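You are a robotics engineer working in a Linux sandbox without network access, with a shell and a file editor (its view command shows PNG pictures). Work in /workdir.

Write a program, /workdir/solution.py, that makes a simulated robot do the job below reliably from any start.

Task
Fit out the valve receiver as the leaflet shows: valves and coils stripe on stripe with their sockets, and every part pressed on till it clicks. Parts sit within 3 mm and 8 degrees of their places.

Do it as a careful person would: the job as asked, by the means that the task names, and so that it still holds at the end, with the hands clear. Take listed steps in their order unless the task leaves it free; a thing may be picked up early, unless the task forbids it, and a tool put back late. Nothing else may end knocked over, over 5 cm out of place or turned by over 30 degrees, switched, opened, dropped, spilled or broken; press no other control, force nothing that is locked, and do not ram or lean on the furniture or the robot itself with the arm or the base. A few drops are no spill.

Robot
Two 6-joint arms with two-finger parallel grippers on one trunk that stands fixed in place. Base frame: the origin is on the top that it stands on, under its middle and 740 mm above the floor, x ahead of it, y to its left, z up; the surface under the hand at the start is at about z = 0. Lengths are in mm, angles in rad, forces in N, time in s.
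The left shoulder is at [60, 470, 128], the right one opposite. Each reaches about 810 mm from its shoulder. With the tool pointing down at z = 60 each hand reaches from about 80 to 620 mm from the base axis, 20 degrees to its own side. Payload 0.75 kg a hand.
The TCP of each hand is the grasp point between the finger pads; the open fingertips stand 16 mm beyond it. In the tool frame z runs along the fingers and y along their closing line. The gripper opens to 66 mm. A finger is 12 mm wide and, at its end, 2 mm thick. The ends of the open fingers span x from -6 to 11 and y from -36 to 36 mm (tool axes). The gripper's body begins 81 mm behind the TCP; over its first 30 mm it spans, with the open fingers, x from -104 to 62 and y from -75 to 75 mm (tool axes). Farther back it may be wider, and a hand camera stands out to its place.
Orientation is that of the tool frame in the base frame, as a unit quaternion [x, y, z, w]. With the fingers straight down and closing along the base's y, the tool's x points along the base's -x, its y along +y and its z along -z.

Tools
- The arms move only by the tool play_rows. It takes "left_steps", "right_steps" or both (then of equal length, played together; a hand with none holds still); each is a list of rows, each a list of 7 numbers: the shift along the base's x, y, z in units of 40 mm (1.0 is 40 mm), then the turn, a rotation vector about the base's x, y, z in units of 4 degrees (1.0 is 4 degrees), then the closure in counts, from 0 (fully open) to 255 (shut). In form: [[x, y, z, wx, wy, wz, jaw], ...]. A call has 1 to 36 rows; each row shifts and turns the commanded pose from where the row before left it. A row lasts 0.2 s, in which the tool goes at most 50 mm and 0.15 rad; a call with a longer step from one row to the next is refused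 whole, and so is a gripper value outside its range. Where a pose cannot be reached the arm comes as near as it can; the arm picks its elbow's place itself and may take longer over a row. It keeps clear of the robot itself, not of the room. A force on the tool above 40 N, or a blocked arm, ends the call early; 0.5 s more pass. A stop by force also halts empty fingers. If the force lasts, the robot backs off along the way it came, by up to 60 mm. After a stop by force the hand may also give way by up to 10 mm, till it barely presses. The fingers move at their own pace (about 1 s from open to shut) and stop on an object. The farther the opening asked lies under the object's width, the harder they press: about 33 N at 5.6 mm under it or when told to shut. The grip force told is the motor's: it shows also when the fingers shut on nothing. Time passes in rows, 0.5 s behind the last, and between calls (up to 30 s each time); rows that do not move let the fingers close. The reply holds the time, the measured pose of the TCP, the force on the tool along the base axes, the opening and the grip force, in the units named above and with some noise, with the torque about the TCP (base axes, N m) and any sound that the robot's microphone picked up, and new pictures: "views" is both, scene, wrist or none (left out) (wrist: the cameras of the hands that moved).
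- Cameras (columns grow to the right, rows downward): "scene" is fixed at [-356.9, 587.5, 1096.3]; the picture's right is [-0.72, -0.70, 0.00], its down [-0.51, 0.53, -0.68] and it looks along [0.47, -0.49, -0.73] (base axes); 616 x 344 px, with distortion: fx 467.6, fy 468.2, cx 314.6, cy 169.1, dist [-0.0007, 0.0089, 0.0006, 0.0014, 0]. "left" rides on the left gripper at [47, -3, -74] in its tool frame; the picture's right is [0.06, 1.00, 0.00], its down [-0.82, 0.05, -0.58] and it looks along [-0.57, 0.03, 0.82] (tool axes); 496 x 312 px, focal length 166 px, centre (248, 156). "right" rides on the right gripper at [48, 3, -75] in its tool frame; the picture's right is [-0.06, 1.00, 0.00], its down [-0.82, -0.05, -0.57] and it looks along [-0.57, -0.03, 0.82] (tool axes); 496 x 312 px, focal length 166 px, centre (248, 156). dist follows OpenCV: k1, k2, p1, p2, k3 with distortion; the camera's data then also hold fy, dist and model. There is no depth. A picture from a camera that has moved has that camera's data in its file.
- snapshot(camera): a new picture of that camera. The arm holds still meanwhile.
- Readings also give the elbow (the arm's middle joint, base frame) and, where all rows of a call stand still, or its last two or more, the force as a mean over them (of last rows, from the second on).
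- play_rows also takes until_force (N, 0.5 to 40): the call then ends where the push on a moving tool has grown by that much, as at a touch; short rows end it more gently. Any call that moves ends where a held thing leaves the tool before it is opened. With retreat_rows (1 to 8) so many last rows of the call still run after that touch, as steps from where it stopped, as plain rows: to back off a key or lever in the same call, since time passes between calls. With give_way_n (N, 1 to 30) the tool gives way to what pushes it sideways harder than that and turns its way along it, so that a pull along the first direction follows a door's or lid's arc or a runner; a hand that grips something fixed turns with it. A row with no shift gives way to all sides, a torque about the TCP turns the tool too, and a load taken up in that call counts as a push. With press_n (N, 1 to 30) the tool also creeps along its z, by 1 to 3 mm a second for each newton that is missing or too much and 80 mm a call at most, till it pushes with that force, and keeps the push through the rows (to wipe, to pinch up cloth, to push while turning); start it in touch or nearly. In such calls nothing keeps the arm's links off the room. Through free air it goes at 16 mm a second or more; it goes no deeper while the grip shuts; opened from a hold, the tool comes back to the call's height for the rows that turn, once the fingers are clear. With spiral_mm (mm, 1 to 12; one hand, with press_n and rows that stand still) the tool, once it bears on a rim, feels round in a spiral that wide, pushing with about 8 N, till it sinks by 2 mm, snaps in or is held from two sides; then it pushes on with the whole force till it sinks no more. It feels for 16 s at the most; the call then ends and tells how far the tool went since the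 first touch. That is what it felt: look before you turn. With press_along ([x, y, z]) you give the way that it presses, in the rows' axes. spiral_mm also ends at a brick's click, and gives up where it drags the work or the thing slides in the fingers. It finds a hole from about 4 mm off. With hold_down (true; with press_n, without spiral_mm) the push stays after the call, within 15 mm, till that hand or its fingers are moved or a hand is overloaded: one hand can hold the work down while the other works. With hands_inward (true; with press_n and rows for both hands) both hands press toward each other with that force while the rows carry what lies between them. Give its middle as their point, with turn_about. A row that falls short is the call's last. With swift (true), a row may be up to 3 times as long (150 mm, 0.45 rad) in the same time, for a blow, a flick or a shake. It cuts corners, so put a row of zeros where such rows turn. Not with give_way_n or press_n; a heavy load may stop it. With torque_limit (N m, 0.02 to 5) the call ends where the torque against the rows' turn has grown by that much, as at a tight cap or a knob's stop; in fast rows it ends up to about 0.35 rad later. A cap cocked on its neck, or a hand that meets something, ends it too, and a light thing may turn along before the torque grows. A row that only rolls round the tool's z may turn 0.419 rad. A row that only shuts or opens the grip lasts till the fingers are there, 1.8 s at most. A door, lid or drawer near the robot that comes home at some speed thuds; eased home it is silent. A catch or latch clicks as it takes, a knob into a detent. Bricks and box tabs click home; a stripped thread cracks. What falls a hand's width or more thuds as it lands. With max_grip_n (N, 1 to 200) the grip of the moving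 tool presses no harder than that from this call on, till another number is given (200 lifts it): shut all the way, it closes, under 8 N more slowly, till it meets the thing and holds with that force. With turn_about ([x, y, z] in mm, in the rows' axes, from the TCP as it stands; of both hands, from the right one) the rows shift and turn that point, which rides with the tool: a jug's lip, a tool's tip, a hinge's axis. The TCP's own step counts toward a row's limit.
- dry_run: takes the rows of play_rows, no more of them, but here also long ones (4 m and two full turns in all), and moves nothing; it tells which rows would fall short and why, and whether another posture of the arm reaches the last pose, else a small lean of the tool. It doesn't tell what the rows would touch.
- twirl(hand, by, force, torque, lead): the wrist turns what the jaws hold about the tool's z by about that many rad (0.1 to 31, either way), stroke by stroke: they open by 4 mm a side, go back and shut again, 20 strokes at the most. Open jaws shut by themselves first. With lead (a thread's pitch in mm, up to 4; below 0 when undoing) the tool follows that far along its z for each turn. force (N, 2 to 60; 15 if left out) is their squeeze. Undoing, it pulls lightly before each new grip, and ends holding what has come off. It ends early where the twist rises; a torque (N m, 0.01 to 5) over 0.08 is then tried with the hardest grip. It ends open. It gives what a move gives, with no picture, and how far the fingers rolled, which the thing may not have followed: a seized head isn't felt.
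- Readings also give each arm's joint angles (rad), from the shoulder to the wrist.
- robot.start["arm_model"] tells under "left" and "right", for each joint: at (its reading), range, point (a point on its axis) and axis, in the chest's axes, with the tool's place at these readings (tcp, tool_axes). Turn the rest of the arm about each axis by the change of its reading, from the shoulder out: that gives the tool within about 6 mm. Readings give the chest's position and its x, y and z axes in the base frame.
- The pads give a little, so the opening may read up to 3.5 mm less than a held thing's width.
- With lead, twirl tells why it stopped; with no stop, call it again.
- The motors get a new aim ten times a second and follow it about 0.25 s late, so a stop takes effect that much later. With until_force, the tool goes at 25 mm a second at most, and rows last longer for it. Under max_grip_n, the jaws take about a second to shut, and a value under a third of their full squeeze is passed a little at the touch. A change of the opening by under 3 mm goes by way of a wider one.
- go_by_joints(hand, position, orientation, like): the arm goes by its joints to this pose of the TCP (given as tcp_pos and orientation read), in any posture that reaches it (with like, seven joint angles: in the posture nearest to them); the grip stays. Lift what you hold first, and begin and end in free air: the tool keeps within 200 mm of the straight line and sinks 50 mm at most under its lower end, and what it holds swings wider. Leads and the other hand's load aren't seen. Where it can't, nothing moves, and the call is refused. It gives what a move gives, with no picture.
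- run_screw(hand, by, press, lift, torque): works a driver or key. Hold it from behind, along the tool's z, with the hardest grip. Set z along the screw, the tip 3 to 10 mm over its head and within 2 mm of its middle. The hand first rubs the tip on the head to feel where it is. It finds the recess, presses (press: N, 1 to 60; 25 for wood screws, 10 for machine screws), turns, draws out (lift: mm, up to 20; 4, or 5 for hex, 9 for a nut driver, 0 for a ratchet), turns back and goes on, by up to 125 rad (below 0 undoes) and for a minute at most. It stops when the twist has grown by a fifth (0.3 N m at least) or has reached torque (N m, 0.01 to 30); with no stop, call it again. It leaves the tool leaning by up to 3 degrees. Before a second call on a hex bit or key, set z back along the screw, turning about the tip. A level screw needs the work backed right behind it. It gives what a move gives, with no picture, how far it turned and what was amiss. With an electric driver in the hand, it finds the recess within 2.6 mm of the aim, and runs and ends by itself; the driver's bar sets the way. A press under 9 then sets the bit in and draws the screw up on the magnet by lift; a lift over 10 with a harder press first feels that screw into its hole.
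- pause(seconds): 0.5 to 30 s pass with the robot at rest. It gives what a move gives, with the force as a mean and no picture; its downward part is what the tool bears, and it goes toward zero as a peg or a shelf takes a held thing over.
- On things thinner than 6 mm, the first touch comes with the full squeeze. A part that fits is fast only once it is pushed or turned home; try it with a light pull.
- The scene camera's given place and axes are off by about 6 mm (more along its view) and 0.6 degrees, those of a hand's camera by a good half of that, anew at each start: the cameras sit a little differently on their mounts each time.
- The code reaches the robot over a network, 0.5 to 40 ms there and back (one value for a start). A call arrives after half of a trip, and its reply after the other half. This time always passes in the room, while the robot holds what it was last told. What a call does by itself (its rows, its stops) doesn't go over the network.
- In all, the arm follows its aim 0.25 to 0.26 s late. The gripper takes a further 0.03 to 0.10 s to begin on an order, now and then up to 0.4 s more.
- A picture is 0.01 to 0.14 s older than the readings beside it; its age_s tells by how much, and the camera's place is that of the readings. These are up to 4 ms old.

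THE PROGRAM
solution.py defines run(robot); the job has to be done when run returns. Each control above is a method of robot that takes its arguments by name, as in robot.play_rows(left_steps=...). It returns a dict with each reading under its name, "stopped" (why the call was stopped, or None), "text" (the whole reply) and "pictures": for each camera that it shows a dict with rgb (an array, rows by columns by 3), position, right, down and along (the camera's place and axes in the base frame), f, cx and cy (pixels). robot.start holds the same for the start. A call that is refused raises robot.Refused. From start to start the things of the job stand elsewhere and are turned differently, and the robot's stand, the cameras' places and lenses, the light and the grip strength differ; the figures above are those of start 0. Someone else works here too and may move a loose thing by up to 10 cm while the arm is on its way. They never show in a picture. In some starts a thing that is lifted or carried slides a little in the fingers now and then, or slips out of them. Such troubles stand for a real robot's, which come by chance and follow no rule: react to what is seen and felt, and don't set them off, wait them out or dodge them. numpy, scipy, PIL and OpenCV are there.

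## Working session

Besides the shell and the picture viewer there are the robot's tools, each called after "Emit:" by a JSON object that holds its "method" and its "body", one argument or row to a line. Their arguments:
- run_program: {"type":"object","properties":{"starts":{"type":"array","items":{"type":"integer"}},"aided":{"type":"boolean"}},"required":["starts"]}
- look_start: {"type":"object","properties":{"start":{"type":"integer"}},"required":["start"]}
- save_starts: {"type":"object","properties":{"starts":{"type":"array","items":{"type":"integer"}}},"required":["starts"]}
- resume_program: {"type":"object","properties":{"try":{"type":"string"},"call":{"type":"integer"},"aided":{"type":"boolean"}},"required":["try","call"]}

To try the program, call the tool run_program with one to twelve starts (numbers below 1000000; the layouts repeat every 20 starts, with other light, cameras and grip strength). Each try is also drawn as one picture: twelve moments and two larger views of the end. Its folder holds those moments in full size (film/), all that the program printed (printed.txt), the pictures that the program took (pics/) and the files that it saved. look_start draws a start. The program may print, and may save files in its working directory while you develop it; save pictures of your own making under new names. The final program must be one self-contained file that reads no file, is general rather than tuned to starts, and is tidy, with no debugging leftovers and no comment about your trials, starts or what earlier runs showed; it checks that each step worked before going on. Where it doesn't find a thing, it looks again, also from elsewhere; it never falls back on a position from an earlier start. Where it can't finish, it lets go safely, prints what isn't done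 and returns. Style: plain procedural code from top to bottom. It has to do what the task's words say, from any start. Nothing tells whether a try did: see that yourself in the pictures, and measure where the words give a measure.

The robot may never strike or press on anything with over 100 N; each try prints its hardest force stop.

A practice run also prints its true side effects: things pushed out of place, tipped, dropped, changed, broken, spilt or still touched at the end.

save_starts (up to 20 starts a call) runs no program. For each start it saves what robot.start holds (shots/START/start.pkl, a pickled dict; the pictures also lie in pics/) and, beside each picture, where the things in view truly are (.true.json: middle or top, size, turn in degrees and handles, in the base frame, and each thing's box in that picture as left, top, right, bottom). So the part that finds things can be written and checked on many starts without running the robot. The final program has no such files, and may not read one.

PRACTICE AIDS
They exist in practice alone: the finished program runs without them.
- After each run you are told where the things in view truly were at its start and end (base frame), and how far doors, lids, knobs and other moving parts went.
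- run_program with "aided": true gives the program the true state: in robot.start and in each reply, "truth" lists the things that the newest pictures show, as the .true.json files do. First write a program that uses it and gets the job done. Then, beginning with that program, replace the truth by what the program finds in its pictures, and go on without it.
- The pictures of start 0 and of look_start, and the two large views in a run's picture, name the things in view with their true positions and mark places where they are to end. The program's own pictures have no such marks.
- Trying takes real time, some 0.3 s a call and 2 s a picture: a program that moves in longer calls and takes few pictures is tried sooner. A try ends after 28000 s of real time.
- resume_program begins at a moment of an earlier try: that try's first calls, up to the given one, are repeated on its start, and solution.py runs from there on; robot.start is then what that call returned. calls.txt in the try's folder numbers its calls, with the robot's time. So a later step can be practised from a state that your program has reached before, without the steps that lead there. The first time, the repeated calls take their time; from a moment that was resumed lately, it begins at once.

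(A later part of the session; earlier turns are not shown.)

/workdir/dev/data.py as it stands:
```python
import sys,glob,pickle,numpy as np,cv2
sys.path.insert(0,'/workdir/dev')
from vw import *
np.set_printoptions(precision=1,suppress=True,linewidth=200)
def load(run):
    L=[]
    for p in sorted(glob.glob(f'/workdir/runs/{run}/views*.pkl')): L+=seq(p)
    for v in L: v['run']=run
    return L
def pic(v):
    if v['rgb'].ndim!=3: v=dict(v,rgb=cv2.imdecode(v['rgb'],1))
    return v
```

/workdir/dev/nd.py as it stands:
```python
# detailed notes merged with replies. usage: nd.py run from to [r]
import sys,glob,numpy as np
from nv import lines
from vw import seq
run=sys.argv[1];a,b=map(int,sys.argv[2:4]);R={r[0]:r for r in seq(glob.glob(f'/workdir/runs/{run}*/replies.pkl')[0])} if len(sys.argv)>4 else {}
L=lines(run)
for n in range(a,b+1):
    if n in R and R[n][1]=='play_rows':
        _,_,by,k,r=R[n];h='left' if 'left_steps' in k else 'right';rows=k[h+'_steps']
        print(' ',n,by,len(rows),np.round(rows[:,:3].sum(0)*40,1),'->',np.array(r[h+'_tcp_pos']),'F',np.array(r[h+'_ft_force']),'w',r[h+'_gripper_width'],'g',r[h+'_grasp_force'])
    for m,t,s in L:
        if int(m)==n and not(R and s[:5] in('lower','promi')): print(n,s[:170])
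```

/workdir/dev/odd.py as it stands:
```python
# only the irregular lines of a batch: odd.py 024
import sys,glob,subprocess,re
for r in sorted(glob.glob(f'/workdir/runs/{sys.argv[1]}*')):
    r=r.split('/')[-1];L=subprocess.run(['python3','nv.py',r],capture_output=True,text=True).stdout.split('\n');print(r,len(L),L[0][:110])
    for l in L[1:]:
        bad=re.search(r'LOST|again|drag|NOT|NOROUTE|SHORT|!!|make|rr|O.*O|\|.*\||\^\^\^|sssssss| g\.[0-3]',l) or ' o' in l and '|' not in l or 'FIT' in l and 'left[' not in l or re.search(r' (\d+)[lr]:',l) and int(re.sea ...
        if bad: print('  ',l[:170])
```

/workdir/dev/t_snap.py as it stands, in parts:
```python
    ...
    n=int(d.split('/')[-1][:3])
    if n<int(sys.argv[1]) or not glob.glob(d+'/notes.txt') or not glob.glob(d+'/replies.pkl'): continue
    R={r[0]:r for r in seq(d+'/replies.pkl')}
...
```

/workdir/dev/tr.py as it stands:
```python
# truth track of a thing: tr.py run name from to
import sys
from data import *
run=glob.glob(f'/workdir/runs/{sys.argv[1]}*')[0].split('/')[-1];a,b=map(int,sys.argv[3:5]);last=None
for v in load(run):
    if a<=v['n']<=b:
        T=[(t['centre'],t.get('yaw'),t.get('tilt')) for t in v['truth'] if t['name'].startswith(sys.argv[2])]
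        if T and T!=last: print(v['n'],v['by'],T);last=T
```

Emit:
{"method": "run_program", "body": {
  "starts": [500,501,502,504,505,506,508,511],
  "aided": true
}}

```text
start 500: the program ran to its end; ended at 951 s after 520 calls; force stops 0; side effects: none; picture: runs/038_start500/film.png
truly, at the start (base frame, mm): small valve middle [541.0, 170.0, 21.0], turned -74.0 degrees; small valve middle [228.0, -11.0, 24.0], turned -87.0 degrees; tall valve middle [420.0, -369.0, 24.0], turned 71.0 degrees; black metal valve middle [176.0, -260.0, 42.0], turned 109.0 degrees; red coil middle [419.0, -251.0, 25.0], turned -31.0 degrees; green coil middle [514.0, -135.0, 24.0], turned 57.0 degrees; blue crystal middle [250.0, -278.0, 14.0], turned -48.0 degrees; yellow crystal middle [559.0, -398.0, 5.0], turned -17.0 degrees; screening can middle [292.0, 202.0, 56.0], turned 109.0 degrees; fluted knob middle [235.0, 78.0, 20.0], turned 1.0 degrees; screening can middle [162.0, 135.0, 20.0], turned 98.0 degrees; fluted knob middle [504.0, 44.0, 20.0], turned -80.0 degrees; receiver chassis middle [374.0, -64.0, 65.0], turned -90.0 degrees; blue work board middle [374.0, -64.0, 13.0], turned -90.0 degrees; green t-shirt middle [329.0, -518.0, 42.0], its own corners (two of the hem, then the upper outer ends) [[293.0, -397.0, 2.0], [195.0, -551.0, 11.0], [266.0, -576.0, 11.0], [343.0, -464.0, 1.0]], the middle of its top edge [277.0, -623.0, 8.0], 12% lying open; orange t-shirt middle [278.0, 398.0, 51.0], its own corners (two of the hem, then the upper outer ends) [[279.0, 484.0, 1.0], [250.0, 446.0, 2.0], [187.0, 320.0, 1.0], [207.0, 464.0, 1.0]], the middle of its top edge [241.0, 344.0, 77.0], 11% lying open
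truly, at the end (base frame, mm): tall valve middle [372.0, -50.0, 117.0], turned -90.0 degrees; black metal valve middle [366.0, -120.0, 103.0], turned -88.0 degrees; red coil middle [432.0, -12.0, 101.0], turned -90.0 degrees; green coil middle [374.0, 20.0, 101.0], turned -89.0 degrees; blue crystal middle [312.0, -24.0, 81.0], turned 89.0 degrees; yellow crystal middle [312.0, -80.0, 81.0], turned -89.0 degrees; screening can middle [432.0, 52.0, 106.0], turned -114.0 degrees; fluted knob middle [316.0, 48.0, 76.0], turned -16.0 degrees; screening can middle [432.0, -76.0, 106.0], turned -128.0 degrees; fluted knob middle [316.0, -164.0, 76.0], turned -22.0 degrees; orange t-shirt middle [278.0, 398.0, 51.0], its own corners (two of the hem, then the upper outer ends) [[279.0, 484.0, 1.0], [250.0, 446.0, 2.0], [187.0, 320.0, 1.0], [207.0, 464.0, 1.0]], the middle of its top edge [241.0, 344.0, 77.0], 11% lying open; green t-shirt middle [329.0, -518.0, 42.0], its own corners (two of the hem, then the upper outer ends) [[293.0, -397.0, 2.0], [195.0, -551.0, 11.0], [266.0, -576.0, 11.0], [343.0, -464.0, 1.0]], the middle of its top edge [277.0, -623.0, 8.0], 12% lying open; grey caddy middle [319.0, 688.0, 21.0], turned -90.0 degrees; folded blue t-shirt middle [582.0, 387.0, 29.0], turned -89.0 degrees; folded blue t-shirt middle [588.0, 394.0, 10.0], turned -91.0 degrees; receiver chassis middle [374.0, -64.0, 65.0], turned -90.0 degrees
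Every part is pressed home.
real 1276 cpu 178 calls 520 views 109 seated 12

start 501: the program ran to its end; ended at 1146 s after 654 calls; force stops 0; side effects: none; picture: runs/038_start501/film.png
truly, at the start (base frame, mm): small valve middle [254.0, 83.0, 24.0], turned -163.0 degrees; small valve middle [282.0, 146.0, 24.0], turned -111.0 degrees; tall valve middle [419.0, -324.0, 29.0], turned 42.0 degrees; black metal valve middle [233.0, -111.0, 24.0], turned -130.0 degrees; red coil middle [474.0, -382.0, 40.0], turned -101.0 degrees; green coil middle [195.0, -249.0, 40.0], turned -41.0 degrees; blue crystal middle [504.0, -21.0, 14.0], turned -68.0 degrees; yellow crystal middle [183.0, -316.0, 5.0], turned -11.0 degrees; screening can middle [347.0, 158.0, 56.0], turned 175.0 degrees; fluted knob middle [151.0, -67.0, 11.0], turned -149.0 degrees; screening can middle [127.0, 180.0, 47.0], turned 157.0 degrees; fluted knob middle [501.0, 37.0, 20.0], turned 146.0 degrees; receiver chassis middle [374.0, -64.0, 65.0], turned -90.0 degrees; blue work board middle [374.0, -64.0, 13.0], turned -90.0 degrees; orange t-shirt middle [278.0, 398.0, 51.0], its own corners (two of the hem, then the upper outer ends) [[279.0, 484.0, 1.0], [250.0, 446.0, 2.0], [187.0, 320.0, 1.0], [207.0, 464.0, 1.0]], the middle of its top edge [241.0, 344.0, 77.0], 11% lying open; green t-shirt middle [329.0, -518.0, 42.0], its own corners (two of the hem, then the upper outer ends) [[293.0, -397.0, 2.0], [195.0, -551.0, 11.0], [266.0, -576.0, 11.0], [343.0, -464.0, 1.0]], the middle of its top edge [277.0, -623.0, 8.0], 12% lying open
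truly, at the end (base frame, mm): tall valve middle [372.0, -50.0, 117.0], turned -89.0 degrees; black metal valve middle [366.0, -120.0, 103.0], turned -88.0 degrees; red coil middle [432.0, -12.0, 101.0], turned -91.0 degrees; green coil middle [374.0, 20.0, 101.0], turned -89.0 degrees; blue crystal middle [312.0, -24.0, 81.0], turned 90.0 degrees; yellow crystal middle [312.0, -80.0, 81.0], turned -90.0 degrees; screening can middle [432.0, 52.0, 106.0], turned -156.0 degrees; fluted knob middle [316.0, 48.0, 76.0], turned -125.0 degrees; screening can middle [432.0, -76.0, 106.0], turned 113.0 degrees; fluted knob middle [316.0, -164.0, 76.0], turned -47.0 degrees; orange t-shirt middle [278.0, 398.0, 51.0], its own corners (two of the hem, then the upper outer ends) [[279.0, 484.0, 1.0], [250.0, 446.0, 2.0], [187.0, 320.0, 1.0], [207.0, 464.0, 1.0]], the middle of its top edge [241.0, 344.0, 77.0], 11% lying open; green t-shirt middle [329.0, -518.0, 42.0], its own corners (two of the hem, then the upper outer ends) [[293.0, -397.0, 2.0], [195.0, -551.0, 11.0], [265.0, -576.0, 11.0], [343.0, -464.0, 1.0]], the middle of its top edge [277.0, -623.0, 8.0], 12% lying open; folded blue t-shirt middle [582.0, 387.0, 29.0], turned -89.0 degrees; folded blue t-shirt middle [588.0, 394.0, 10.0], turned -91.0 degrees; receiver chassis middle [374.0, -64.0, 65.0], turned -90.0 degrees
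Every part is pressed home.
real 1425 cpu 177 calls 654 views 141 seated 12

start 502: the program ran to its end; ended at 1079 s after 610 calls; force stops 0; side effects: none; picture: runs/038_start502/film.png
truly, at the start (base frame, mm): small valve middle [305.0, 188.0, 24.0], turned 70.0 degrees; small valve middle [227.0, 119.0, 24.0], turned 104.0 degrees; tall valve middle [512.0, -55.0, 30.0], turned 97.0 degrees; black metal valve middle [176.0, -136.0, 42.0], turned -115.0 degrees; red coil middle [236.0, -180.0, 24.0], turned -88.0 degrees; green coil middle [419.0, -403.0, 16.0], turned 15.0 degrees; blue crystal middle [247.0, -80.0, 14.0], turned -47.0 degrees; yellow crystal middle [535.0, -301.0, 20.0], turned 95.0 degrees; screening can middle [472.0, 191.0, 56.0], turned -90.0 degrees; fluted knob middle [230.0, 54.0, 20.0], turned 0.0 degrees; screening can middle [406.0, 127.0, 56.0], turned 66.0 degrees; fluted knob middle [197.0, 221.0, 15.0], turned 13.0 degrees; receiver chassis middle [374.0, -64.0, 65.0], turned -90.0 degrees; blue work board middle [374.0, -64.0, 13.0], turned -90.0 degrees; orange t-shirt middle [278.0, 398.0, 51.0], its own corners (two of the hem, then the upper outer ends) [[279.0, 484.0, 1.0], [250.0, 446.0, 2.0], [187.0, 320.0, 1.0], [208.0, 464.0, 1.0]], the middle of its top edge [241.0, 344.0, 77.0], 11% lying open; receiver leaflet middle [656.0, -56.0, 133.0], turned -89.0 degrees
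truly, at the end (base frame, mm): tall valve middle [372.0, -50.0, 117.0], turned -89.0 degrees; black metal valve middle [366.0, -120.0, 103.0], turned -91.0 degrees; red coil middle [432.0, -12.0, 101.0], turned -90.0 degrees; green coil middle [374.0, 20.0, 101.0], turned -90.0 degrees; blue crystal middle [312.0, -24.0, 81.0], turned 90.0 degrees; yellow crystal middle [312.0, -80.0, 81.0], turned 91.0 degrees; screening can middle [432.0, 52.0, 106.0], turned -69.0 degrees; fluted knob middle [316.0, 48.0, 76.0], turned 13.0 degrees; screening can middle [432.0, -76.0, 106.0], turned -174.0 degrees; fluted knob middle [316.0, -164.0, 76.0], turned 175.0 degrees; orange t-shirt middle [278.0, 398.0, 51.0], its own corners (two of the hem, then the upper outer ends) [[279.0, 484.0, 1.0], [250.0, 446.0, 2.0], [187.0, 320.0, 1.0], [208.0, 464.0, 1.0]], the middle of its top edge [241.0, 344.0, 77.0], 11% lying open; green t-shirt middle [331.0, -517.0, 40.0], its own corners (two of the hem, then the upper outer ends) [[292.0, -397.0, 2.0], [195.0, -550.0, 11.0], [266.0, -574.0, 11.0], [342.0, -465.0, 1.0]], the middle of its top edge [277.0, -622.0, 8.0], 12% lying open; grey caddy middle [319.0, 688.0, 21.0], turned -90.0 degrees; folded blue t-shirt middle [583.0, 387.0, 29.0], turned -89.0 degrees; folded blue t-shirt middle [588.0, 393.0, 10.0], turned -91.0 degrees; receiver chassis middle [374.0, -64.0, 65.0], turned -90.0 degrees
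Every part is pressed home.
real 1439 cpu 160 calls 610 views 134 seated 12

start 504: the program ran to its end; ended at 1330 s after 712 calls; force stops 0; side effects: none; picture: runs/038_start504/film.png
truly, at the start (base frame, mm): small valve middle [233.0, 54.0, 24.0], turned 134.0 degrees; small valve middle [211.0, 121.0, 23.0], turned -105.0 degrees; tall valve middle [284.0, -348.0, 30.0], turned -162.0 degrees; black metal valve middle [526.0, -50.0, 24.0], turned -26.0 degrees; red coil middle [512.0, -383.0, 40.0], turned 18.0 degrees; green coil middle [219.0, -268.0, 25.0], turned -58.0 degrees; blue crystal middle [228.0, -20.0, 14.0], turned 99.0 degrees; yellow crystal middle [247.0, -92.0, 14.0], turned 148.0 degrees; screening can middle [496.0, 174.0, 56.0], turned -73.0 degrees; fluted knob middle [160.0, -76.0, 11.0], turned -72.0 degrees; screening can middle [512.0, 45.0, 56.0], turned 179.0 degrees; fluted knob middle [206.0, 207.0, 16.0], turned 144.0 degrees; receiver chassis middle [374.0, -64.0, 65.0], turned -90.0 degrees; blue work board middle [374.0, -64.0, 13.0], turned -90.0 degrees; orange t-shirt middle [278.0, 398.0, 51.0], its own corners (two of the hem, then the upper outer ends) [[279.0, 484.0, 1.0], [250.0, 446.0, 2.0], [187.0, 320.0, 1.0], [207.0, 464.0, 1.0]], the middle of its top edge [241.0, 344.0, 77.0], 11% lying open; receiver leaflet middle [668.0, -88.0, 133.0], turned -89.0 degrees
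truly, at the end (base frame, mm): tall valve middle [372.0, -50.0, 117.0], turned -89.0 degrees; black metal valve middle [366.0, -120.0, 103.0], turned -90.0 degrees; red coil middle [432.0, -12.0, 101.0], turned -90.0 degrees; green coil middle [374.0, 20.0, 101.0], turned -88.0 degrees; blue crystal middle [312.0, -24.0, 81.0], turned 89.0 degrees; yellow crystal middle [312.0, -80.0, 81.0], turned 91.0 degrees; screening can middle [432.0, 52.0, 106.0], turned -66.0 degrees; fluted knob middle [316.0, 48.0, 76.0], turned -28.0 degrees; screening can middle [432.0, -76.0, 106.0], turned -106.0 degrees; fluted knob middle [316.0, -164.0, 76.0], turned -51.0 degrees; orange t-shirt middle [278.0, 398.0, 51.0], its own corners (two of the hem, then the upper outer ends) [[279.0, 484.0, 1.0], [250.0, 446.0, 2.0], [187.0, 320.0, 1.0], [207.0, 464.0, 1.0]], the middle of its top edge [241.0, 344.0, 77.0], 11% lying open; green t-shirt middle [329.0, -518.0, 42.0], its own corners (two of the hem, then the upper outer ends) [[293.0, -397.0, 2.0], [195.0, -551.0, 11.0], [266.0, -576.0, 11.0], [343.0, -464.0, 1.0]], the middle of its top edge [277.0, -623.0, 8.0], 12% lying open; grey caddy middle [319.0, 688.0, 21.0], turned -90.0 degrees; folded blue t-shirt middle [582.0, 387.0, 29.0], turned -89.0 degrees; folded blue t-shirt middle [588.0, 394.0, 10.0], turned -91.0 degrees; receiver chassis middle [374.0, -64.0, 65.0], turned -90.0 degrees
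Every part is pressed home.
real 1634 cpu 238 calls 712 views 165 seated 12

start 505: the program ran to its end; ended at 1332 s after 693 calls; force stops 0; side effects: none; picture: runs/038_start505/film.png
truly, at the start (base frame, mm): small valve middle [255.0, 199.0, 24.0], turned -117.0 degrees; small valve middle [517.0, 62.0, 24.0], turned 95.0 degrees; tall valve middle [318.0, -303.0, 29.0], turned -12.0 degrees; black metal valve middle [184.0, -230.0, 42.0], turned 125.0 degrees; red coil middle [197.0, -54.0, 40.0], turned -178.0 degrees; green coil middle [522.0, -207.0, 24.0], turned -116.0 degrees; blue crystal middle [555.0, -398.0, 5.0], turned -9.0 degrees; yellow crystal middle [180.0, -150.0, 5.0], turned -90.0 degrees; screening can middle [434.0, 186.0, 56.0], turned 57.0 degrees; fluted knob middle [359.0, 280.0, 11.0], turned 86.0 degrees; screening can middle [163.0, 176.0, 47.0], turned 143.0 degrees; fluted knob middle [525.0, 171.0, 20.0], turned -112.0 degrees; receiver chassis middle [374.0, -64.0, 65.0], turned -90.0 degrees; blue work board middle [374.0, -64.0, 13.0], turned -90.0 degrees; orange t-shirt middle [278.0, 398.0, 51.0], its own corners (two of the hem, then the upper outer ends) [[279.0, 484.0, 1.0], [250.0, 446.0, 2.0], [187.0, 320.0, 1.0], [208.0, 464.0, 1.0]], the middle of its top edge [241.0, 344.0, 77.0], 11% lying open
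truly, at the end (base frame, mm): tall valve middle [372.0, -50.0, 117.0], turned -89.0 degrees; black metal valve middle [366.0, -120.0, 103.0], turned -90.0 degrees; red coil middle [432.0, -12.0, 101.0], turned -91.0 degrees; green coil middle [374.0, 20.0, 101.0], turned -89.0 degrees; blue crystal middle [312.0, -24.0, 81.0], turned -91.0 degrees; yellow crystal middle [312.0, -80.0, 81.0], turned -90.0 degrees; screening can middle [432.0, 52.0, 106.0], turned 68.0 degrees; fluted knob middle [316.0, -164.0, 76.0], turned -66.0 degrees; screening can middle [432.0, -76.0, 106.0], turned 113.0 degrees; fluted knob middle [316.0, 48.0, 76.0], turned -140.0 degrees; orange t-shirt middle [278.0, 398.0, 51.0], its own corners (two of the hem, then the upper outer ends) [[279.0, 484.0, 1.0], [250.0, 446.0, 2.0], [187.0, 320.0, 1.0], [208.0, 464.0, 1.0]], the middle of its top edge [241.0, 344.0, 77.0], 11% lying open; green t-shirt middle [328.0, -518.0, 42.0], its own corners (two of the hem, then the upper outer ends) [[292.0, -397.0, 2.0], [195.0, -551.0, 11.0], [265.0, -576.0, 11.0], [342.0, -465.0, 1.0]], the middle of its top edge [277.0, -623.0, 8.0], 12% lying open; folded blue t-shirt middle [583.0, 387.0, 29.0], turned -89.0 degrees; grey caddy middle [319.0, 688.0, 21.0], turned -90.0 degrees; folded blue t-shirt middle [588.0, 393.0, 10.0], turned -91.0 degrees; receiver chassis middle [374.0, -64.0, 65.0], turned -90.0 degrees
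Every part is pressed home.
real 1537 cpu 242 calls 693 views 153 seated 12

start 506: the program ran to its end; ended at 1076 s after 590 calls; force stops 0; side effects: none; picture: runs/038_start506/film.png
truly, at the start (base frame, mm): small valve middle [207.0, 5.0, 21.0], turned -55.0 degrees; small valve middle [228.0, 154.0, 24.0], turned -92.0 degrees; tall valve middle [174.0, -310.0, 21.0], turned -62.0 degrees; black metal valve middle [477.0, -373.0, 42.0], turned 13.0 degrees; red coil middle [98.0, -216.0, 16.0], turned 171.0 degrees; green coil middle [331.0, -288.0, 25.0], turned -17.0 degrees; blue crystal middle [530.0, -295.0, 14.0], turned -66.0 degrees; yellow crystal middle [154.0, -257.0, 5.0], turned -7.0 degrees; screening can middle [430.0, 190.0, 56.0], turned -108.0 degrees; fluted knob middle [134.0, 153.0, 11.0], turned 137.0 degrees; screening can middle [522.0, 108.0, 56.0], turned -99.0 degrees; fluted knob middle [222.0, -93.0, 20.0], turned 89.0 degrees; receiver chassis middle [374.0, -64.0, 65.0], turned -90.0 degrees; blue work board middle [374.0, -64.0, 13.0], turned -90.0 degrees; green t-shirt middle [328.0, -518.0, 42.0], its own corners (two of the hem, then the upper outer ends) [[292.0, -397.0, 2.0], [195.0, -551.0, 11.0], [265.0, -576.0, 11.0], [342.0, -465.0, 1.0]], the middle of its top edge [277.0, -623.0, 8.0], 12% lying open; receiver leaflet middle [668.0, -77.0, 133.0], turned -90.0 degrees
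truly, at the end (base frame, mm): tall valve middle [372.0, -50.0, 117.0], turned -90.0 degrees; black metal valve middle [366.0, -120.0, 103.0], turned -88.0 degrees; red coil middle [432.0, -12.0, 101.0], turned -89.0 degrees; green coil middle [374.0, 20.0, 101.0], turned -88.0 degrees; blue crystal middle [312.0, -24.0, 81.0], turned 89.0 degrees; yellow crystal middle [312.0, -80.0, 81.0], turned 90.0 degrees; screening can middle [432.0, 52.0, 106.0], turned -156.0 degrees; fluted knob middle [316.0, -164.0, 76.0], turned 47.0 degrees; screening can middle [432.0, -76.0, 106.0], turned -83.0 degrees; fluted knob middle [316.0, 48.0, 76.0], turned 93.0 degrees; orange t-shirt middle [278.0, 398.0, 51.0], its own corners (two of the hem, then the upper outer ends) [[279.0, 484.0, 1.0], [250.0, 446.0, 2.0], [187.0, 320.0, 1.0], [208.0, 464.0, 1.0]], the middle of its top edge [241.0, 344.0, 77.0], 11% lying open; green t-shirt middle [328.0, -518.0, 42.0], its own corners (two of the hem, then the upper outer ends) [[292.0, -397.0, 2.0], [195.0, -551.0, 11.0], [265.0, -576.0, 11.0], [342.0, -465.0, 1.0]], the middle of its top edge [277.0, -623.0, 8.0], 12% lying open; grey caddy middle [319.0, 688.0, 21.0], turned -90.0 degrees; folded blue t-shirt middle [583.0, 387.0, 29.0], turned -89.0 degrees; folded blue t-shirt middle [588.0, 393.0, 10.0], turned -91.0 degrees; receiver chassis middle [374.0, -64.0, 65.0], turned -90.0 degrees
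Every part is pressed home.
real 1348 cpu 189 calls 590 views 130 seated 12

start 508: the program ran to its end; ended at 938 s after 536 calls; force stops 0; side effects: none; picture: runs/038_start508/film.png
truly, at the start (base frame, mm): small valve middle [214.0, 49.0, 22.0], turned 92.0 degrees; small valve middle [240.0, -139.0, 24.0], turned -59.0 degrees; tall valve middle [506.0, -148.0, 30.0], turned -87.0 degrees; black metal valve middle [299.0, -316.0, 24.0], turned -178.0 degrees; red coil middle [195.0, -21.0, 40.0], turned 114.0 degrees; green coil middle [418.0, -357.0, 23.0], turned 165.0 degrees; blue crystal middle [535.0, -379.0, 5.0], turned 67.0 degrees; yellow crystal middle [244.0, -314.0, 14.0], turned -55.0 degrees; screening can middle [278.0, 125.0, 56.0], turned -125.0 degrees; fluted knob middle [133.0, 37.0, 11.0], turned -34.0 degrees; screening can middle [472.0, 122.0, 56.0], turned -90.0 degrees; fluted knob middle [205.0, 245.0, 11.0], turned -62.0 degrees; orange t-shirt middle [278.0, 398.0, 51.0], its own corners (two of the hem, then the upper outer ends) [[279.0, 484.0, 1.0], [250.0, 446.0, 2.0], [187.0, 320.0, 1.0], [208.0, 464.0, 1.0]], the middle of its top edge [241.0, 344.0, 77.0], 11% lying open; green t-shirt middle [328.0, -518.0, 42.0], its own corners (two of the hem, then the upper outer ends) [[292.0, -397.0, 2.0], [195.0, -551.0, 11.0], [265.0, -576.0, 11.0], [342.0, -465.0, 1.0]], the middle of its top edge [277.0, -623.0, 8.0], 12% lying open; grey caddy middle [319.0, 688.0, 21.0], turned -90.0 degrees; receiver chassis middle [374.0, -64.0, 65.0], turned -90.0 degrees
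truly, at the end (base frame, mm): tall valve middle [372.0, -50.0, 117.0], turned -88.0 degrees; black metal valve middle [366.0, -120.0, 103.0], turned -90.0 degrees; red coil middle [432.0, -12.0, 101.0], turned -91.0 degrees; green coil middle [374.0, 20.0, 101.0], turned -90.0 degrees; blue crystal middle [312.0, -24.0, 81.0], turned 90.0 degrees; yellow crystal middle [312.0, -80.0, 81.0], turned 90.0 degrees; screening can middle [432.0, -76.0, 106.0], turned -156.0 degrees; fluted knob middle [316.0, 48.0, 76.0], turned 9.0 degrees; screening can middle [432.0, 52.0, 106.0], turned -68.0 degrees; fluted knob middle [316.0, -164.0, 76.0], turned -167.0 degrees; orange t-shirt middle [278.0, 398.0, 51.0], its own corners (two of the hem, then the upper outer ends) [[279.0, 484.0, 1.0], [250.0, 446.0, 2.0], [187.0, 320.0, 1.0], [208.0, 464.0, 1.0]], the middle of its top edge [241.0, 344.0, 77.0], 11% lying open; green t-shirt middle [328.0, -518.0, 42.0], its own corners (two of the hem, then the upper outer ends) [[292.0, -397.0, 2.0], [195.0, -551.0, 11.0], [265.0, -576.0, 11.0], [342.0, -465.0, 1.0]], the middle of its top edge [277.0, -623.0, 8.0], 12% lying open; folded blue t-shirt middle [583.0, 387.0, 29.0], turned -89.0 degrees; folded blue t-shirt middle [588.0, 393.0, 10.0], turned -91.0 degrees; receiver chassis middle [374.0, -64.0, 65.0], turned -90.0 degrees
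Every part is pressed home.
real 1219 cpu 139 calls 536 views 112 seated 12

start 511: the program ran to its end; ended at 1038 s after 584 calls; force stops 0; side effects: none; picture: runs/038_start511/film.png
truly, at the start (base frame, mm): small valve middle [223.0, 81.0, 24.0], turned 30.0 degrees; small valve middle [305.0, 214.0, 24.0], turned -53.0 degrees; tall valve middle [216.0, -192.0, 29.0], turned -6.0 degrees; black metal valve middle [550.0, -326.0, 42.0], turned 118.0 degrees; red coil middle [207.0, 8.0, 23.0], turned -54.0 degrees; green coil middle [532.0, -391.0, 40.0], turned 164.0 degrees; blue crystal middle [185.0, -307.0, 5.0], turned -2.0 degrees; yellow crystal middle [188.0, -91.0, 5.0], turned 111.0 degrees; screening can middle [520.0, 14.0, 56.0], turned 127.0 degrees; fluted knob middle [223.0, 197.0, 20.0], turned -171.0 degrees; screening can middle [512.0, 121.0, 56.0], turned -126.0 degrees; fluted knob middle [107.0, 12.0, 11.0], turned -152.0 degrees; receiver chassis middle [374.0, -64.0, 65.0], turned -90.0 degrees; blue work board middle [374.0, -64.0, 13.0], turned -90.0 degrees; green t-shirt middle [328.0, -518.0, 42.0], its own corners (two of the hem, then the upper outer ends) [[292.0, -397.0, 2.0], [195.0, -551.0, 11.0], [265.0, -576.0, 11.0], [342.0, -465.0, 1.0]], the middle of its top edge [277.0, -623.0, 8.0], 12% lying open; receiver leaflet middle [659.0, -64.0, 133.0], turned -90.0 degrees
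truly, at the end (base frame, mm): tall valve middle [372.0, -50.0, 117.0], turned -90.0 degrees; black metal valve middle [366.0, -120.0, 103.0], turned -91.0 degrees; red coil middle [432.0, -12.0, 101.0], turned -91.0 degrees; green coil middle [374.0, 20.0, 101.0], turned -88.0 degrees; blue crystal middle [312.0, -24.0, 81.0], turned 90.0 degrees; yellow crystal middle [312.0, -80.0, 81.0], turned 91.0 degrees; screening can middle [432.0, -76.0, 106.0], turned 125.0 degrees; fluted knob middle [316.0, 48.0, 76.0], turned -157.0 degrees; screening can middle [432.0, 52.0, 106.0], turned -112.0 degrees; fluted knob middle [316.0, -164.0, 76.0], turned 105.0 degrees; orange t-shirt middle [278.0, 398.0, 51.0], its own corners (two of the hem, then the upper outer ends) [[279.0, 484.0, 1.0], [250.0, 446.0, 2.0], [187.0, 320.0, 1.0], [208.0, 464.0, 1.0]], the middle of its top edge [241.0, 344.0, 77.0], 11% lying open; green t-shirt middle [328.0, -518.0, 42.0], its own corners (two of the hem, then the upper outer ends) [[292.0, -397.0, 2.0], [195.0, -551.0, 11.0], [265.0, -576.0, 11.0], [342.0, -465.0, 1.0]], the middle of its top edge [277.0, -623.0, 8.0], 12% lying open; grey caddy middle [319.0, 688.0, 21.0], turned -90.0 degrees; receiver chassis middle [374.0, -64.0, 65.0], turned -90.0 degrees; folded blue t-shirt middle [583.0, 387.0, 29.0], turned -89.0 degrees; blue work board middle [374.0, -64.0, 13.0], turned -90.0 degrees
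Every part is pressed home.
real 1260 cpu 181 calls 584 views 129 seated 12
```

```bash
cd /workdir/dev; python3 odd.py 038 | cut -c1-200 | head -60; python3 t_snap.py 38 | cut -c1-200 | head -8; grep -H "!!" ../runs/038*/notes.txt | grep -v "None snap$" | sed 's/..\/runs\///;s/\/notes.txt//' | cut -c1-150 | head
```

```text
038_start500 24  P49(0.94 0.79 0.78 0.77 0.72 0.70 0.70 0.63 0.88 0.86 0.67 0.65) P55(0.80) #0
   192 screeni 5l: NOROUTE5,13,13 NOROUTE3,13,13 .50 . o66sll shut-4^ g |204 FIT5 NOROUTE5,13,13 NOROUTE3,13,13 g ssslllllllllll!pO . left[-2.8 0.5 -0.7] #4
   410 yellow  9r: . . o52ssll shut-0^ g |422 FIT5 BOARD g ssll!pO .45 left[5.9 1.1 4.3] #9
038_start501 31  P49(0.99 0.82 0.78 0.77 0.70 0.70 0.66 0.63 0.91 0.83 0.84 0.67) #early20
   111 small v 21r: . . o46ssl shut-3^^ g |124 FIT13 g g |127 ring14 g slllll down
   393 tall va 15r: . . o66ssl shut-2^ g.43 |404 FIT9 g g |407 ring14 g slllll down
   444 black m 12r: . . o58sll shut-2^ g |455 ring12 g sslll g sslll g sslll g |478 ring12 g sslll g sslll g ssllll down
   532 LOST yellow crystal [190.6 -315.8 4.8] P543(0.74)
   568 blue cr 2r: NOROUTE5,13,13 NOROUTE3,13,13 . . o52ssl shut-1^ g |580 FIT2 NOROUTE5,13,12 NOROUTE3,13,13 g slll!pO . left[1.4 -0.2 -0.9] #10
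038_start502 34  P49(1.00 0.92 0.91 0.89 0.84 0.81 0.78 0.77 0.83 0.78 0.77 0.70) P54(0.88) #early10
   467 yellow  4r: . . o52ssll shut-1^^ g.15 |480 FIT4 g.34 sssllppp!pO . left[0.7 -0.1 0.1] #9
   501 LOST blue crystal [246.7 -91.7 13.8] P515(0.75)
   569 fluted  6l: .48 . o62slll shut-3^ g |581 FIT5 g sssllllrrr g sslllp!pO . left[2.9 -1.4 -2.2]
038_start504 45  P50(0.89 0.83 0.81 0.74 0.73 0.71 0.70 0.64 0.75 0.51 0.68 0.62) P58(0.80 0.68) #early10
   58 black m 22r: . . o51ssl shut-1^^ g |70 ring18 g sllllrrr g sslllrrr g sslllrrr g |102 ring17 g slllll down #0
   115 LOST small valve [189.5 115.0 22.5] NOROUTE5,8,13 P128(0.73)
   130 small v 13l: . . o46ssl shut-1^ g |141 ring11 NOROUTE5,13,13 g ssllll down
   305 LOST red coil [490.2 -389.2 40.0] P316(0.81)
   318 red coi 14r: .41 .39 o65sll shut-1^ g.35 |329 FIT13 g sllll!pO . left[5.1 0.3 -2.4] #5
   391 tall va 20r: . . o66sll shut+1^ g.19 |402 ring16 g.19  g.19 |405 ring20 g.25  g.26 |408 ring27 g.19  g.19 |411 lay30 g.20 sll down
   420 tall va 16r: .47 .51 o66slll shut-1^ g |432 ring17 g.36 slllll down
038_start505 41  P50(0.87 0.85 0.79 0.76 0.74 0.74 0.66 0.59 0.93 0.68 0.70 0.43) P63(0.61 0.49) P74(0.50) P86(0.53) #0
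   341 LOST red coil [480.2 -291.1 51.0] P352(0.63)
   352 red coi 10r: .32 .28 o65ssll shut-1^ g.33 |364 FIT11 g sllll!pO . left[4.8 0.0 -2.6] #5
   379 green c 28r: . . o62ssll shut-2^ g.37 |392 lay27 g sll down
   449 tall va 16r: . . o65ssll shut-1^ g.36 |462 ring15 g.31 sssllll down
   544 black m 4r: . . o65ssl shut-2^ g |555 FIT5 g sslllrrrppppOp!pO . left[-0.5 -0.8 0.1] #8
038_start506 37  P51(0.91 0.87 0.87 0.81 0.77 0.75 0.72 0.72 0.82 0.72 0.72 0.60) P56(0.65) #0
   111 drag [-22.6 22.6 0.0] -1.51
   113 LOST small valve [192.1 6.2 21.6] P127(0.85)
   463 LOST yellow crystal [136.1 -255.7 4.8] P475(0.63)
038_start508 25  P49(0.88 0.84 0.81 0.77 0.76 0.73 0.72 0.67 0.83 0.78 0.86 0.67) #0
038_start511 30  P52(0.89 0.84 0.82 0.77 0.75 0.75 0.72 0.68 0.86 0.79 0.92 0.57) P60(0.89 0.71) #early10
   86 small v 15l: . . o66ssll shut+1^ g |98 FIT10 g g |101 ring12 g.30 slllrrllll down
   304 LOST red coil [378.6 -361.9 51.0] P316(0.70)
038_start505 566 black metal 57.22 2 2 5 13 |o-1.2| -2 SNAP@rock-4 -2 |o1.9| left
[(('black metal', False), 7), (('black metal', True), 1), (('blue crystal', False), 6), (('fluted knob', False), 16), (('green coil', False), 7), (('red coil', False), 8), (('screening can', False), 1
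```

```bash
cd /workdir/dev; python3 nd.py 037_start516 260 392 | grep -v "share\|swoop\|promise" | cut -c1-130 | head -100; python3 tr.py 037_start516 "red coil" 250 400 | cut -c1-120 | head -30
```

```text
260 left [1.2 0.2 -1.4] [0.4 1.3 0.0]
260 early 0 0
260 STEP 4 red coil
260 choice red coil 48.82 right (461,-230,42 h157 l34 r0) 61.76
263 seen [-1.3 -0.1 1.1] [-0.2 0.5 0.5] stripe 5.48 -173.71 0.24
265 seen [1.0 -1.6 -3.3] [0.3 -2.3 1.4] stripe 5.36 -173.77 0.38
265 pick open 66.00 pose [395.3 -246.3 18.3] [0.94 0.25 0.21]
268 lower [0.4 0.4 2.6] 0.40
269 lower [-0.3 0.1 -0.5] -1.00
270 shut 33.60 expected 30.00
271 lift [-2.2 -5.9 8.6] -5.70
273    true held [-8.4 -3.0 6.7] -103.00 73
273 grip 0.39 30.30 [-55.1 -0.2 55.2] [0.71 -0.00 -0.70] stripe 1.61 -173.77
273 target 21.95 False [365.0 -322.0 11.0] [0.00 0.00 1.00]
275    true held [2.8 4.8 3.4] 43.00 9
275 grip 0.40 29.90 [-54.2 -0.1 52.6] [0.71 -0.00 -0.70] stripe 0.48 -173.77
275 line up (364,-321,86 h-44 l-45 r0) True
277 lower [0.4 -0.4 16.8] 1.00
278 lower [0.2 -0.3 12.2] 5.40
279 lower [0.8 -0.1 12.0] 13.70
281    true held [2.2 5.4 1.5] 42.00 8
281 grip 0.42 29.70 [-54.3 -0.1 52.6] [0.71 -0.00 -0.70] stripe 0.14 15.00
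281 line up (364,-321,86 h-44 l-45 r0) True
284 lower [0.0 -0.0 13.7] -0.30
285 lower [-0.1 -0.0 11.6] 7.30
287    true held [1.6 4.9 1.3] 42.00 7
287 grip 0.42 29.60 [-54.3 -0.1 52.6] [0.71 -0.00 -0.70] stripe 0.04 15.00
287 line up (364,-321,86 h-44 l-45 r0) True
288    true held [1.5 5.0 1.3] 42.00 7
288 grip 0.42 29.60 [-54.4 -0.1 52.4] [0.71 -0.00 -0.70] stripe 0.01 15.00
288 target 21.96 False [365.0 -256.0 11.0] [0.00 0.00 1.00]
290    true held [3.7 4.1 1.4] 13.00 7
290 grip 0.40 29.80 [-63.3 -0.7 60.9] [0.71 -0.01 -0.70] stripe 0.00 15.00
290 line up (366,-254,98 h-74 l-45 r0) True
293 lower [-0.2 -0.5 12.9] -0.40
294 lower [-0.1 -0.4 7.7] 0.40
295 lower [-0.8 -0.7 1.2] -0.60
296 lower [-0.3 -0.5 -0.4] 1.70
296 down [-0.3 -0.5 -0.4] [-0.3 0.1 -0.1] 1.70
298 choice red coil 15.89 right (363,-254,88 h-45 l32 r0) 62.03
300 seen [0.0 0.0 0.0] [0.0 0.0 0.0] stripe 0.00 15.00 0.38
300 LOST red coil [365.0 -256.0 51.0]
312 picked [[red coil [346.7 -276.5 36.4] 0.80 0.11]]
317 picked [[red coil [346.7 -276.3 36.2] 0.83 0.13]]
317 choice red coil 26.86 right (328,-285,35 h-152 l-46 r12) 48.40
319 seen [0.0 0.9 -1.1] [-0.0 -0.7 1.3] stripe 0.12 0.00 0.38
319 choice red coil 28.32 right (330,-285,34 h-151 l-40 r12) 48.94
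321 seen [-0.3 0.1 -0.2] [-0.4 0.4 0.2] stripe 0.12 0.00 0.63
323 seen [-0.0 -0.2 -0.3] [-0.6 1.1 -0.4] stripe 0.12 0.00 0.63
323 pick open 62.00 pose [378.9 -255.7 46.9] [-0.81 -0.52 -0.29]
326 lower [0.1 0.0 1.0] -0.30
327 shut 28.10 expected 30.00
328 lift [-4.9 -5.3 8.2] -6.30
330    true held [-0.8 0.0 0.9] -75.00 107
330 grip 0.36 28.10 [52.0 0.3 27.3] [-0.93 -0.01 -0.36] stripe 0.04 0.00
330 target 23.07 False [365.0 -322.0 11.0] [0.00 0.00 1.00]
333    true held [-1.3 0.3 0.6] 108.00 1
333 grip 0.42 28.10 [51.7 0.5 28.1] [-0.93 -0.01 -0.37] stripe 0.01 0.00
333 line up (357,-319,69 h-15 l68 r0) True
335 lower [0.8 -1.1 16.6] -2.00
336 lower [1.1 -0.1 11.0] -2.30
337 lower [1.2 -0.1 4.7] -1.60
338 lower [1.1 0.1 0.4] -0.90
338 down [1.1 0.1 0.4] [-0.1 0.1 0.4] -0.90
340 choice red coil 12.85 right (367,-322,88 h165 l32 r0) 62.03
343 seen [-2.9 1.8 -3.1] [0.5 0.0 3.0] stripe 0.44 44.58 0.63
343 choice red coil 18.00 right (362,-319,87 h-116 l21 r0) 63.22
346 seen [3.1 -0.6 3.2] [-0.5 -0.0 -0.0] stripe 0.70 45.15 0.63
348 seen [-1.1 -1.2 -1.9] [-0.0 0.3 -0.0] stripe 1.06 45.04 0.63
348 pick open 65.00 pose [364.0 -322.1 9.2] [0.01 0.00 1.00]
351 lower [-0.1 0.5 1.5] -1.70
352 lower [-1.0 -0.3 -2.3] -0.40
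353 shut 29.40 expected 30.00
354 lift [-3.5 -3.2 10.5] -6.80
356    true held [0.8 1.6 2.9] 108.00 1
356 grip 0.57 29.40 [29.5 1.4 69.8] [-0.38 -0.02 -0.93] stripe 0.28 285.00
356 target 20.75 False [365.0 -322.0 11.0] [0.00 0.00 1.00]
359    true held [0.5 0.5 0.8] 15.00 0
359 grip 0.44 29.40 [30.1 1.5 70.1] [-0.39 -0.02 -0.92] stripe 0.06 285.00
359 line up (364,-322,87 h149 l23 r-1) True
362 lower [-0.2 -0.1 13.8] 0.70
363 lower [0.3 0.2 8.0] -0.40
364 lower [-0.1 -0.1 2.6] 0.40
365 lower [0.1 -0.2 -0.2] -0.10
365 down [0.1 -0.2 -0.2] [0.3 -0.1 0.1] -0.10
367 choice red coil 10.72 right (360,-320,44 h-15 l52 r0) 20.36
370 seen [1.2 0.5 -1.1] [0.9 2.1 0.0] stripe 0.06 180.00 0.63
370 choice red coil 15.85 right (369,-320,87 h-104 l31 r-2) 62.03
372 seen [-0.6 0.3 1.1] [-0.9 -2.1 0.0] stripe 0.06 15.00 0.63
372 choice red coil 12.92 right (365,-323,88 h90 l31 r0) 62.03
375 seen [-0.2 -0.0 -0.0] [0.0 0.0 -1.0] stripe 0.97 45.33 0.63
375 choice red coil 12.50 right (366,-325,56 h104 l51 r0) 32.86
377 seen [0.0 0.0 0.0] [0.0 0.0 0.0] stripe 0.97 45.33 0.63
377 LOST red coil [365.3 -321.2 51.0]
388 picked [[red coil [365.3 -322.0 51.0] 0.72 1.00]]
388 choice red coil 12.50 right (366,-326,56 h104 l51 r0) 32.86
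390 seen [0.0 0.0 0.0] [0.0 0.0 0.0] stripe 0.77 104.67 1.00
392 seen [0.0 0.0 0.0] [0.0 0.0 0.0] stripe 0.77 104.67 1.00
392 pick open 51.00 pose [365.3 -322.0 11.0] [-0.00 0.00 1.00]
260 leave_seated/press_home [([438.0, -230.0, 29.0], -76.0, 79)]
273 check_grip/pick_up [([423.0, -222.0, 195.0], -103.0, 73)]
275 check_grip/put_down [([365.0, -309.0, 97.0], 43.0, 9)]
281 check_grip/put_down [([371.0, -312.0, 77.0], 42.0, 8)]
287 check_grip/put_down [([370.0, -311.0, 81.0], 42.0, 7)]
290 check_grip/put_down [([371.0, -247.0, 87.0], 13.0, 7)]
300 still_there/move_part [([350.0, -270.0, 37.0], -74.0, 106)]
330 check_grip/pick_up [([352.0, -272.0, 103.0], -75.0, 107)]
333 check_grip/put_down [([368.0, -316.0, 89.0], 108.0, 1)]
343 still_there/move_part [([369.0, -315.0, 51.0], 108.0, 0)]
356 check_grip/pick_up [([370.0, -314.0, 118.0], 108.0, 1)]
359 check_grip/put_down [([369.0, -315.0, 88.0], 15.0, 0)]
370 still_there/move_part [([369.0, -316.0, 51.0], 15.0, 0)]
399 check_grip/pick_up [([371.0, -317.0, 117.0], 15.0, 0)]
```

```bash
cd /workdir; cp -r src bak/src_038; cd dev; cat t_mc.py | head -50; wc -l fake.py; ls *.py | tr '\n' ' '
```

```text
# share of placements behind the chassis from which a part can be taken out
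from rep import *
import time
w=full('023_start58',63);w.parts=[];gr=S.terrain();rng=np.random.default_rng(0);N=int(sys.argv[1])
for name,stand in (('blue crystal',0),('small valve',0),('tall valve',0),('screening can',0),('fluted knob',1),('red coil',1),('blue crystal',1)):
    kind=S.KINDS[name];part=S.new_part(kind,np.eye(4));t0=time.time();plan=S.make_plan(part,S.seat_of(S.steps_for(part)[-1]),gr);t1=time.time();C=[];bad=[]
    while len(C)<N:
        x,y,a=rng.uniform(495,545),rng.uniform(-180,90),rng.uniform(0,360)
        m=S.pose(S.rz(np.radians(a)),(x,y,9)) if stand else S.pose(S.rz(np.radians(a))@S.rx(np.pi/2),(x,y,9+kind.lying))@S.shift(0,0,-kind.length/2)
        P=S.apply(m,kind.points)
        if P[:,0].min()<474 or P[:,0].max()>562 or x>528: continue
        part.pose=w.board@S.shift(-374,64,0)@m
        if (S.height_at(gr,S.apply(part.pose,kind.points))[:,0]>P[:,2]+8).any(): continue
        c=S.choose_grasp(part,plan,gr,False).cost;C.append(c)
        if c>=1000: bad.append((int(x),int(y),int(a)))
    C=np.array(C);print(name,stand,'never %.2f'%(C>=1000).mean(),'>70 %.2f'%(C>70).mean(),'median %.0f'%np.median(C),'t %.1f %.2f'%(t1-t0,(time.time()-t1)/N),len(plan.rests),bad[:7],flush=True)
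53 fake.py
aid.py aided.py ba.py ba2.py ba3.py base.py build.py cal.py crops.py data.py dbg.py ed.py eng.py errm.py exp1.py exp2.py exp3.py exp_surv.py exp_wedge.py fake.py final.py fing.py fing2.py fing3.py fix.py fric.py fric2.py kin0.py lay.py logger.py mk_stripe.py mktrue.py mont.py nd.py nv.py odd.py prof.py rect0.py rep.py resp.py resp2.py resume.py see.py sol.py stiff.py surv.py t_ahead.py t_cal.py t_cry.py t_cry2.py t_dims.py t_find.py t_find2.py t_grip.py t_hand.py t_k.py t_k2.py t_leaf.py t_lean.py t_lost.py t_maps.py t_mat.py t_mc.py t_meet.py t_moved.py t_out.py t_plan.py t_pole.py t_red.py t_rich.py t_ring.py t_roll.py t_roll2.py t_same.py t_scene.py t_see.py t_snap.py t_snap2.py t_snap3.py t_stripe.py t_stripe2.py t_surv.py t_swing.py t_tall.py t_trav.py t_twist.py t_why.py t_yel.py tab.py tab2.py top.py tr.py tr2.py unw.py up.py vw.py 
```

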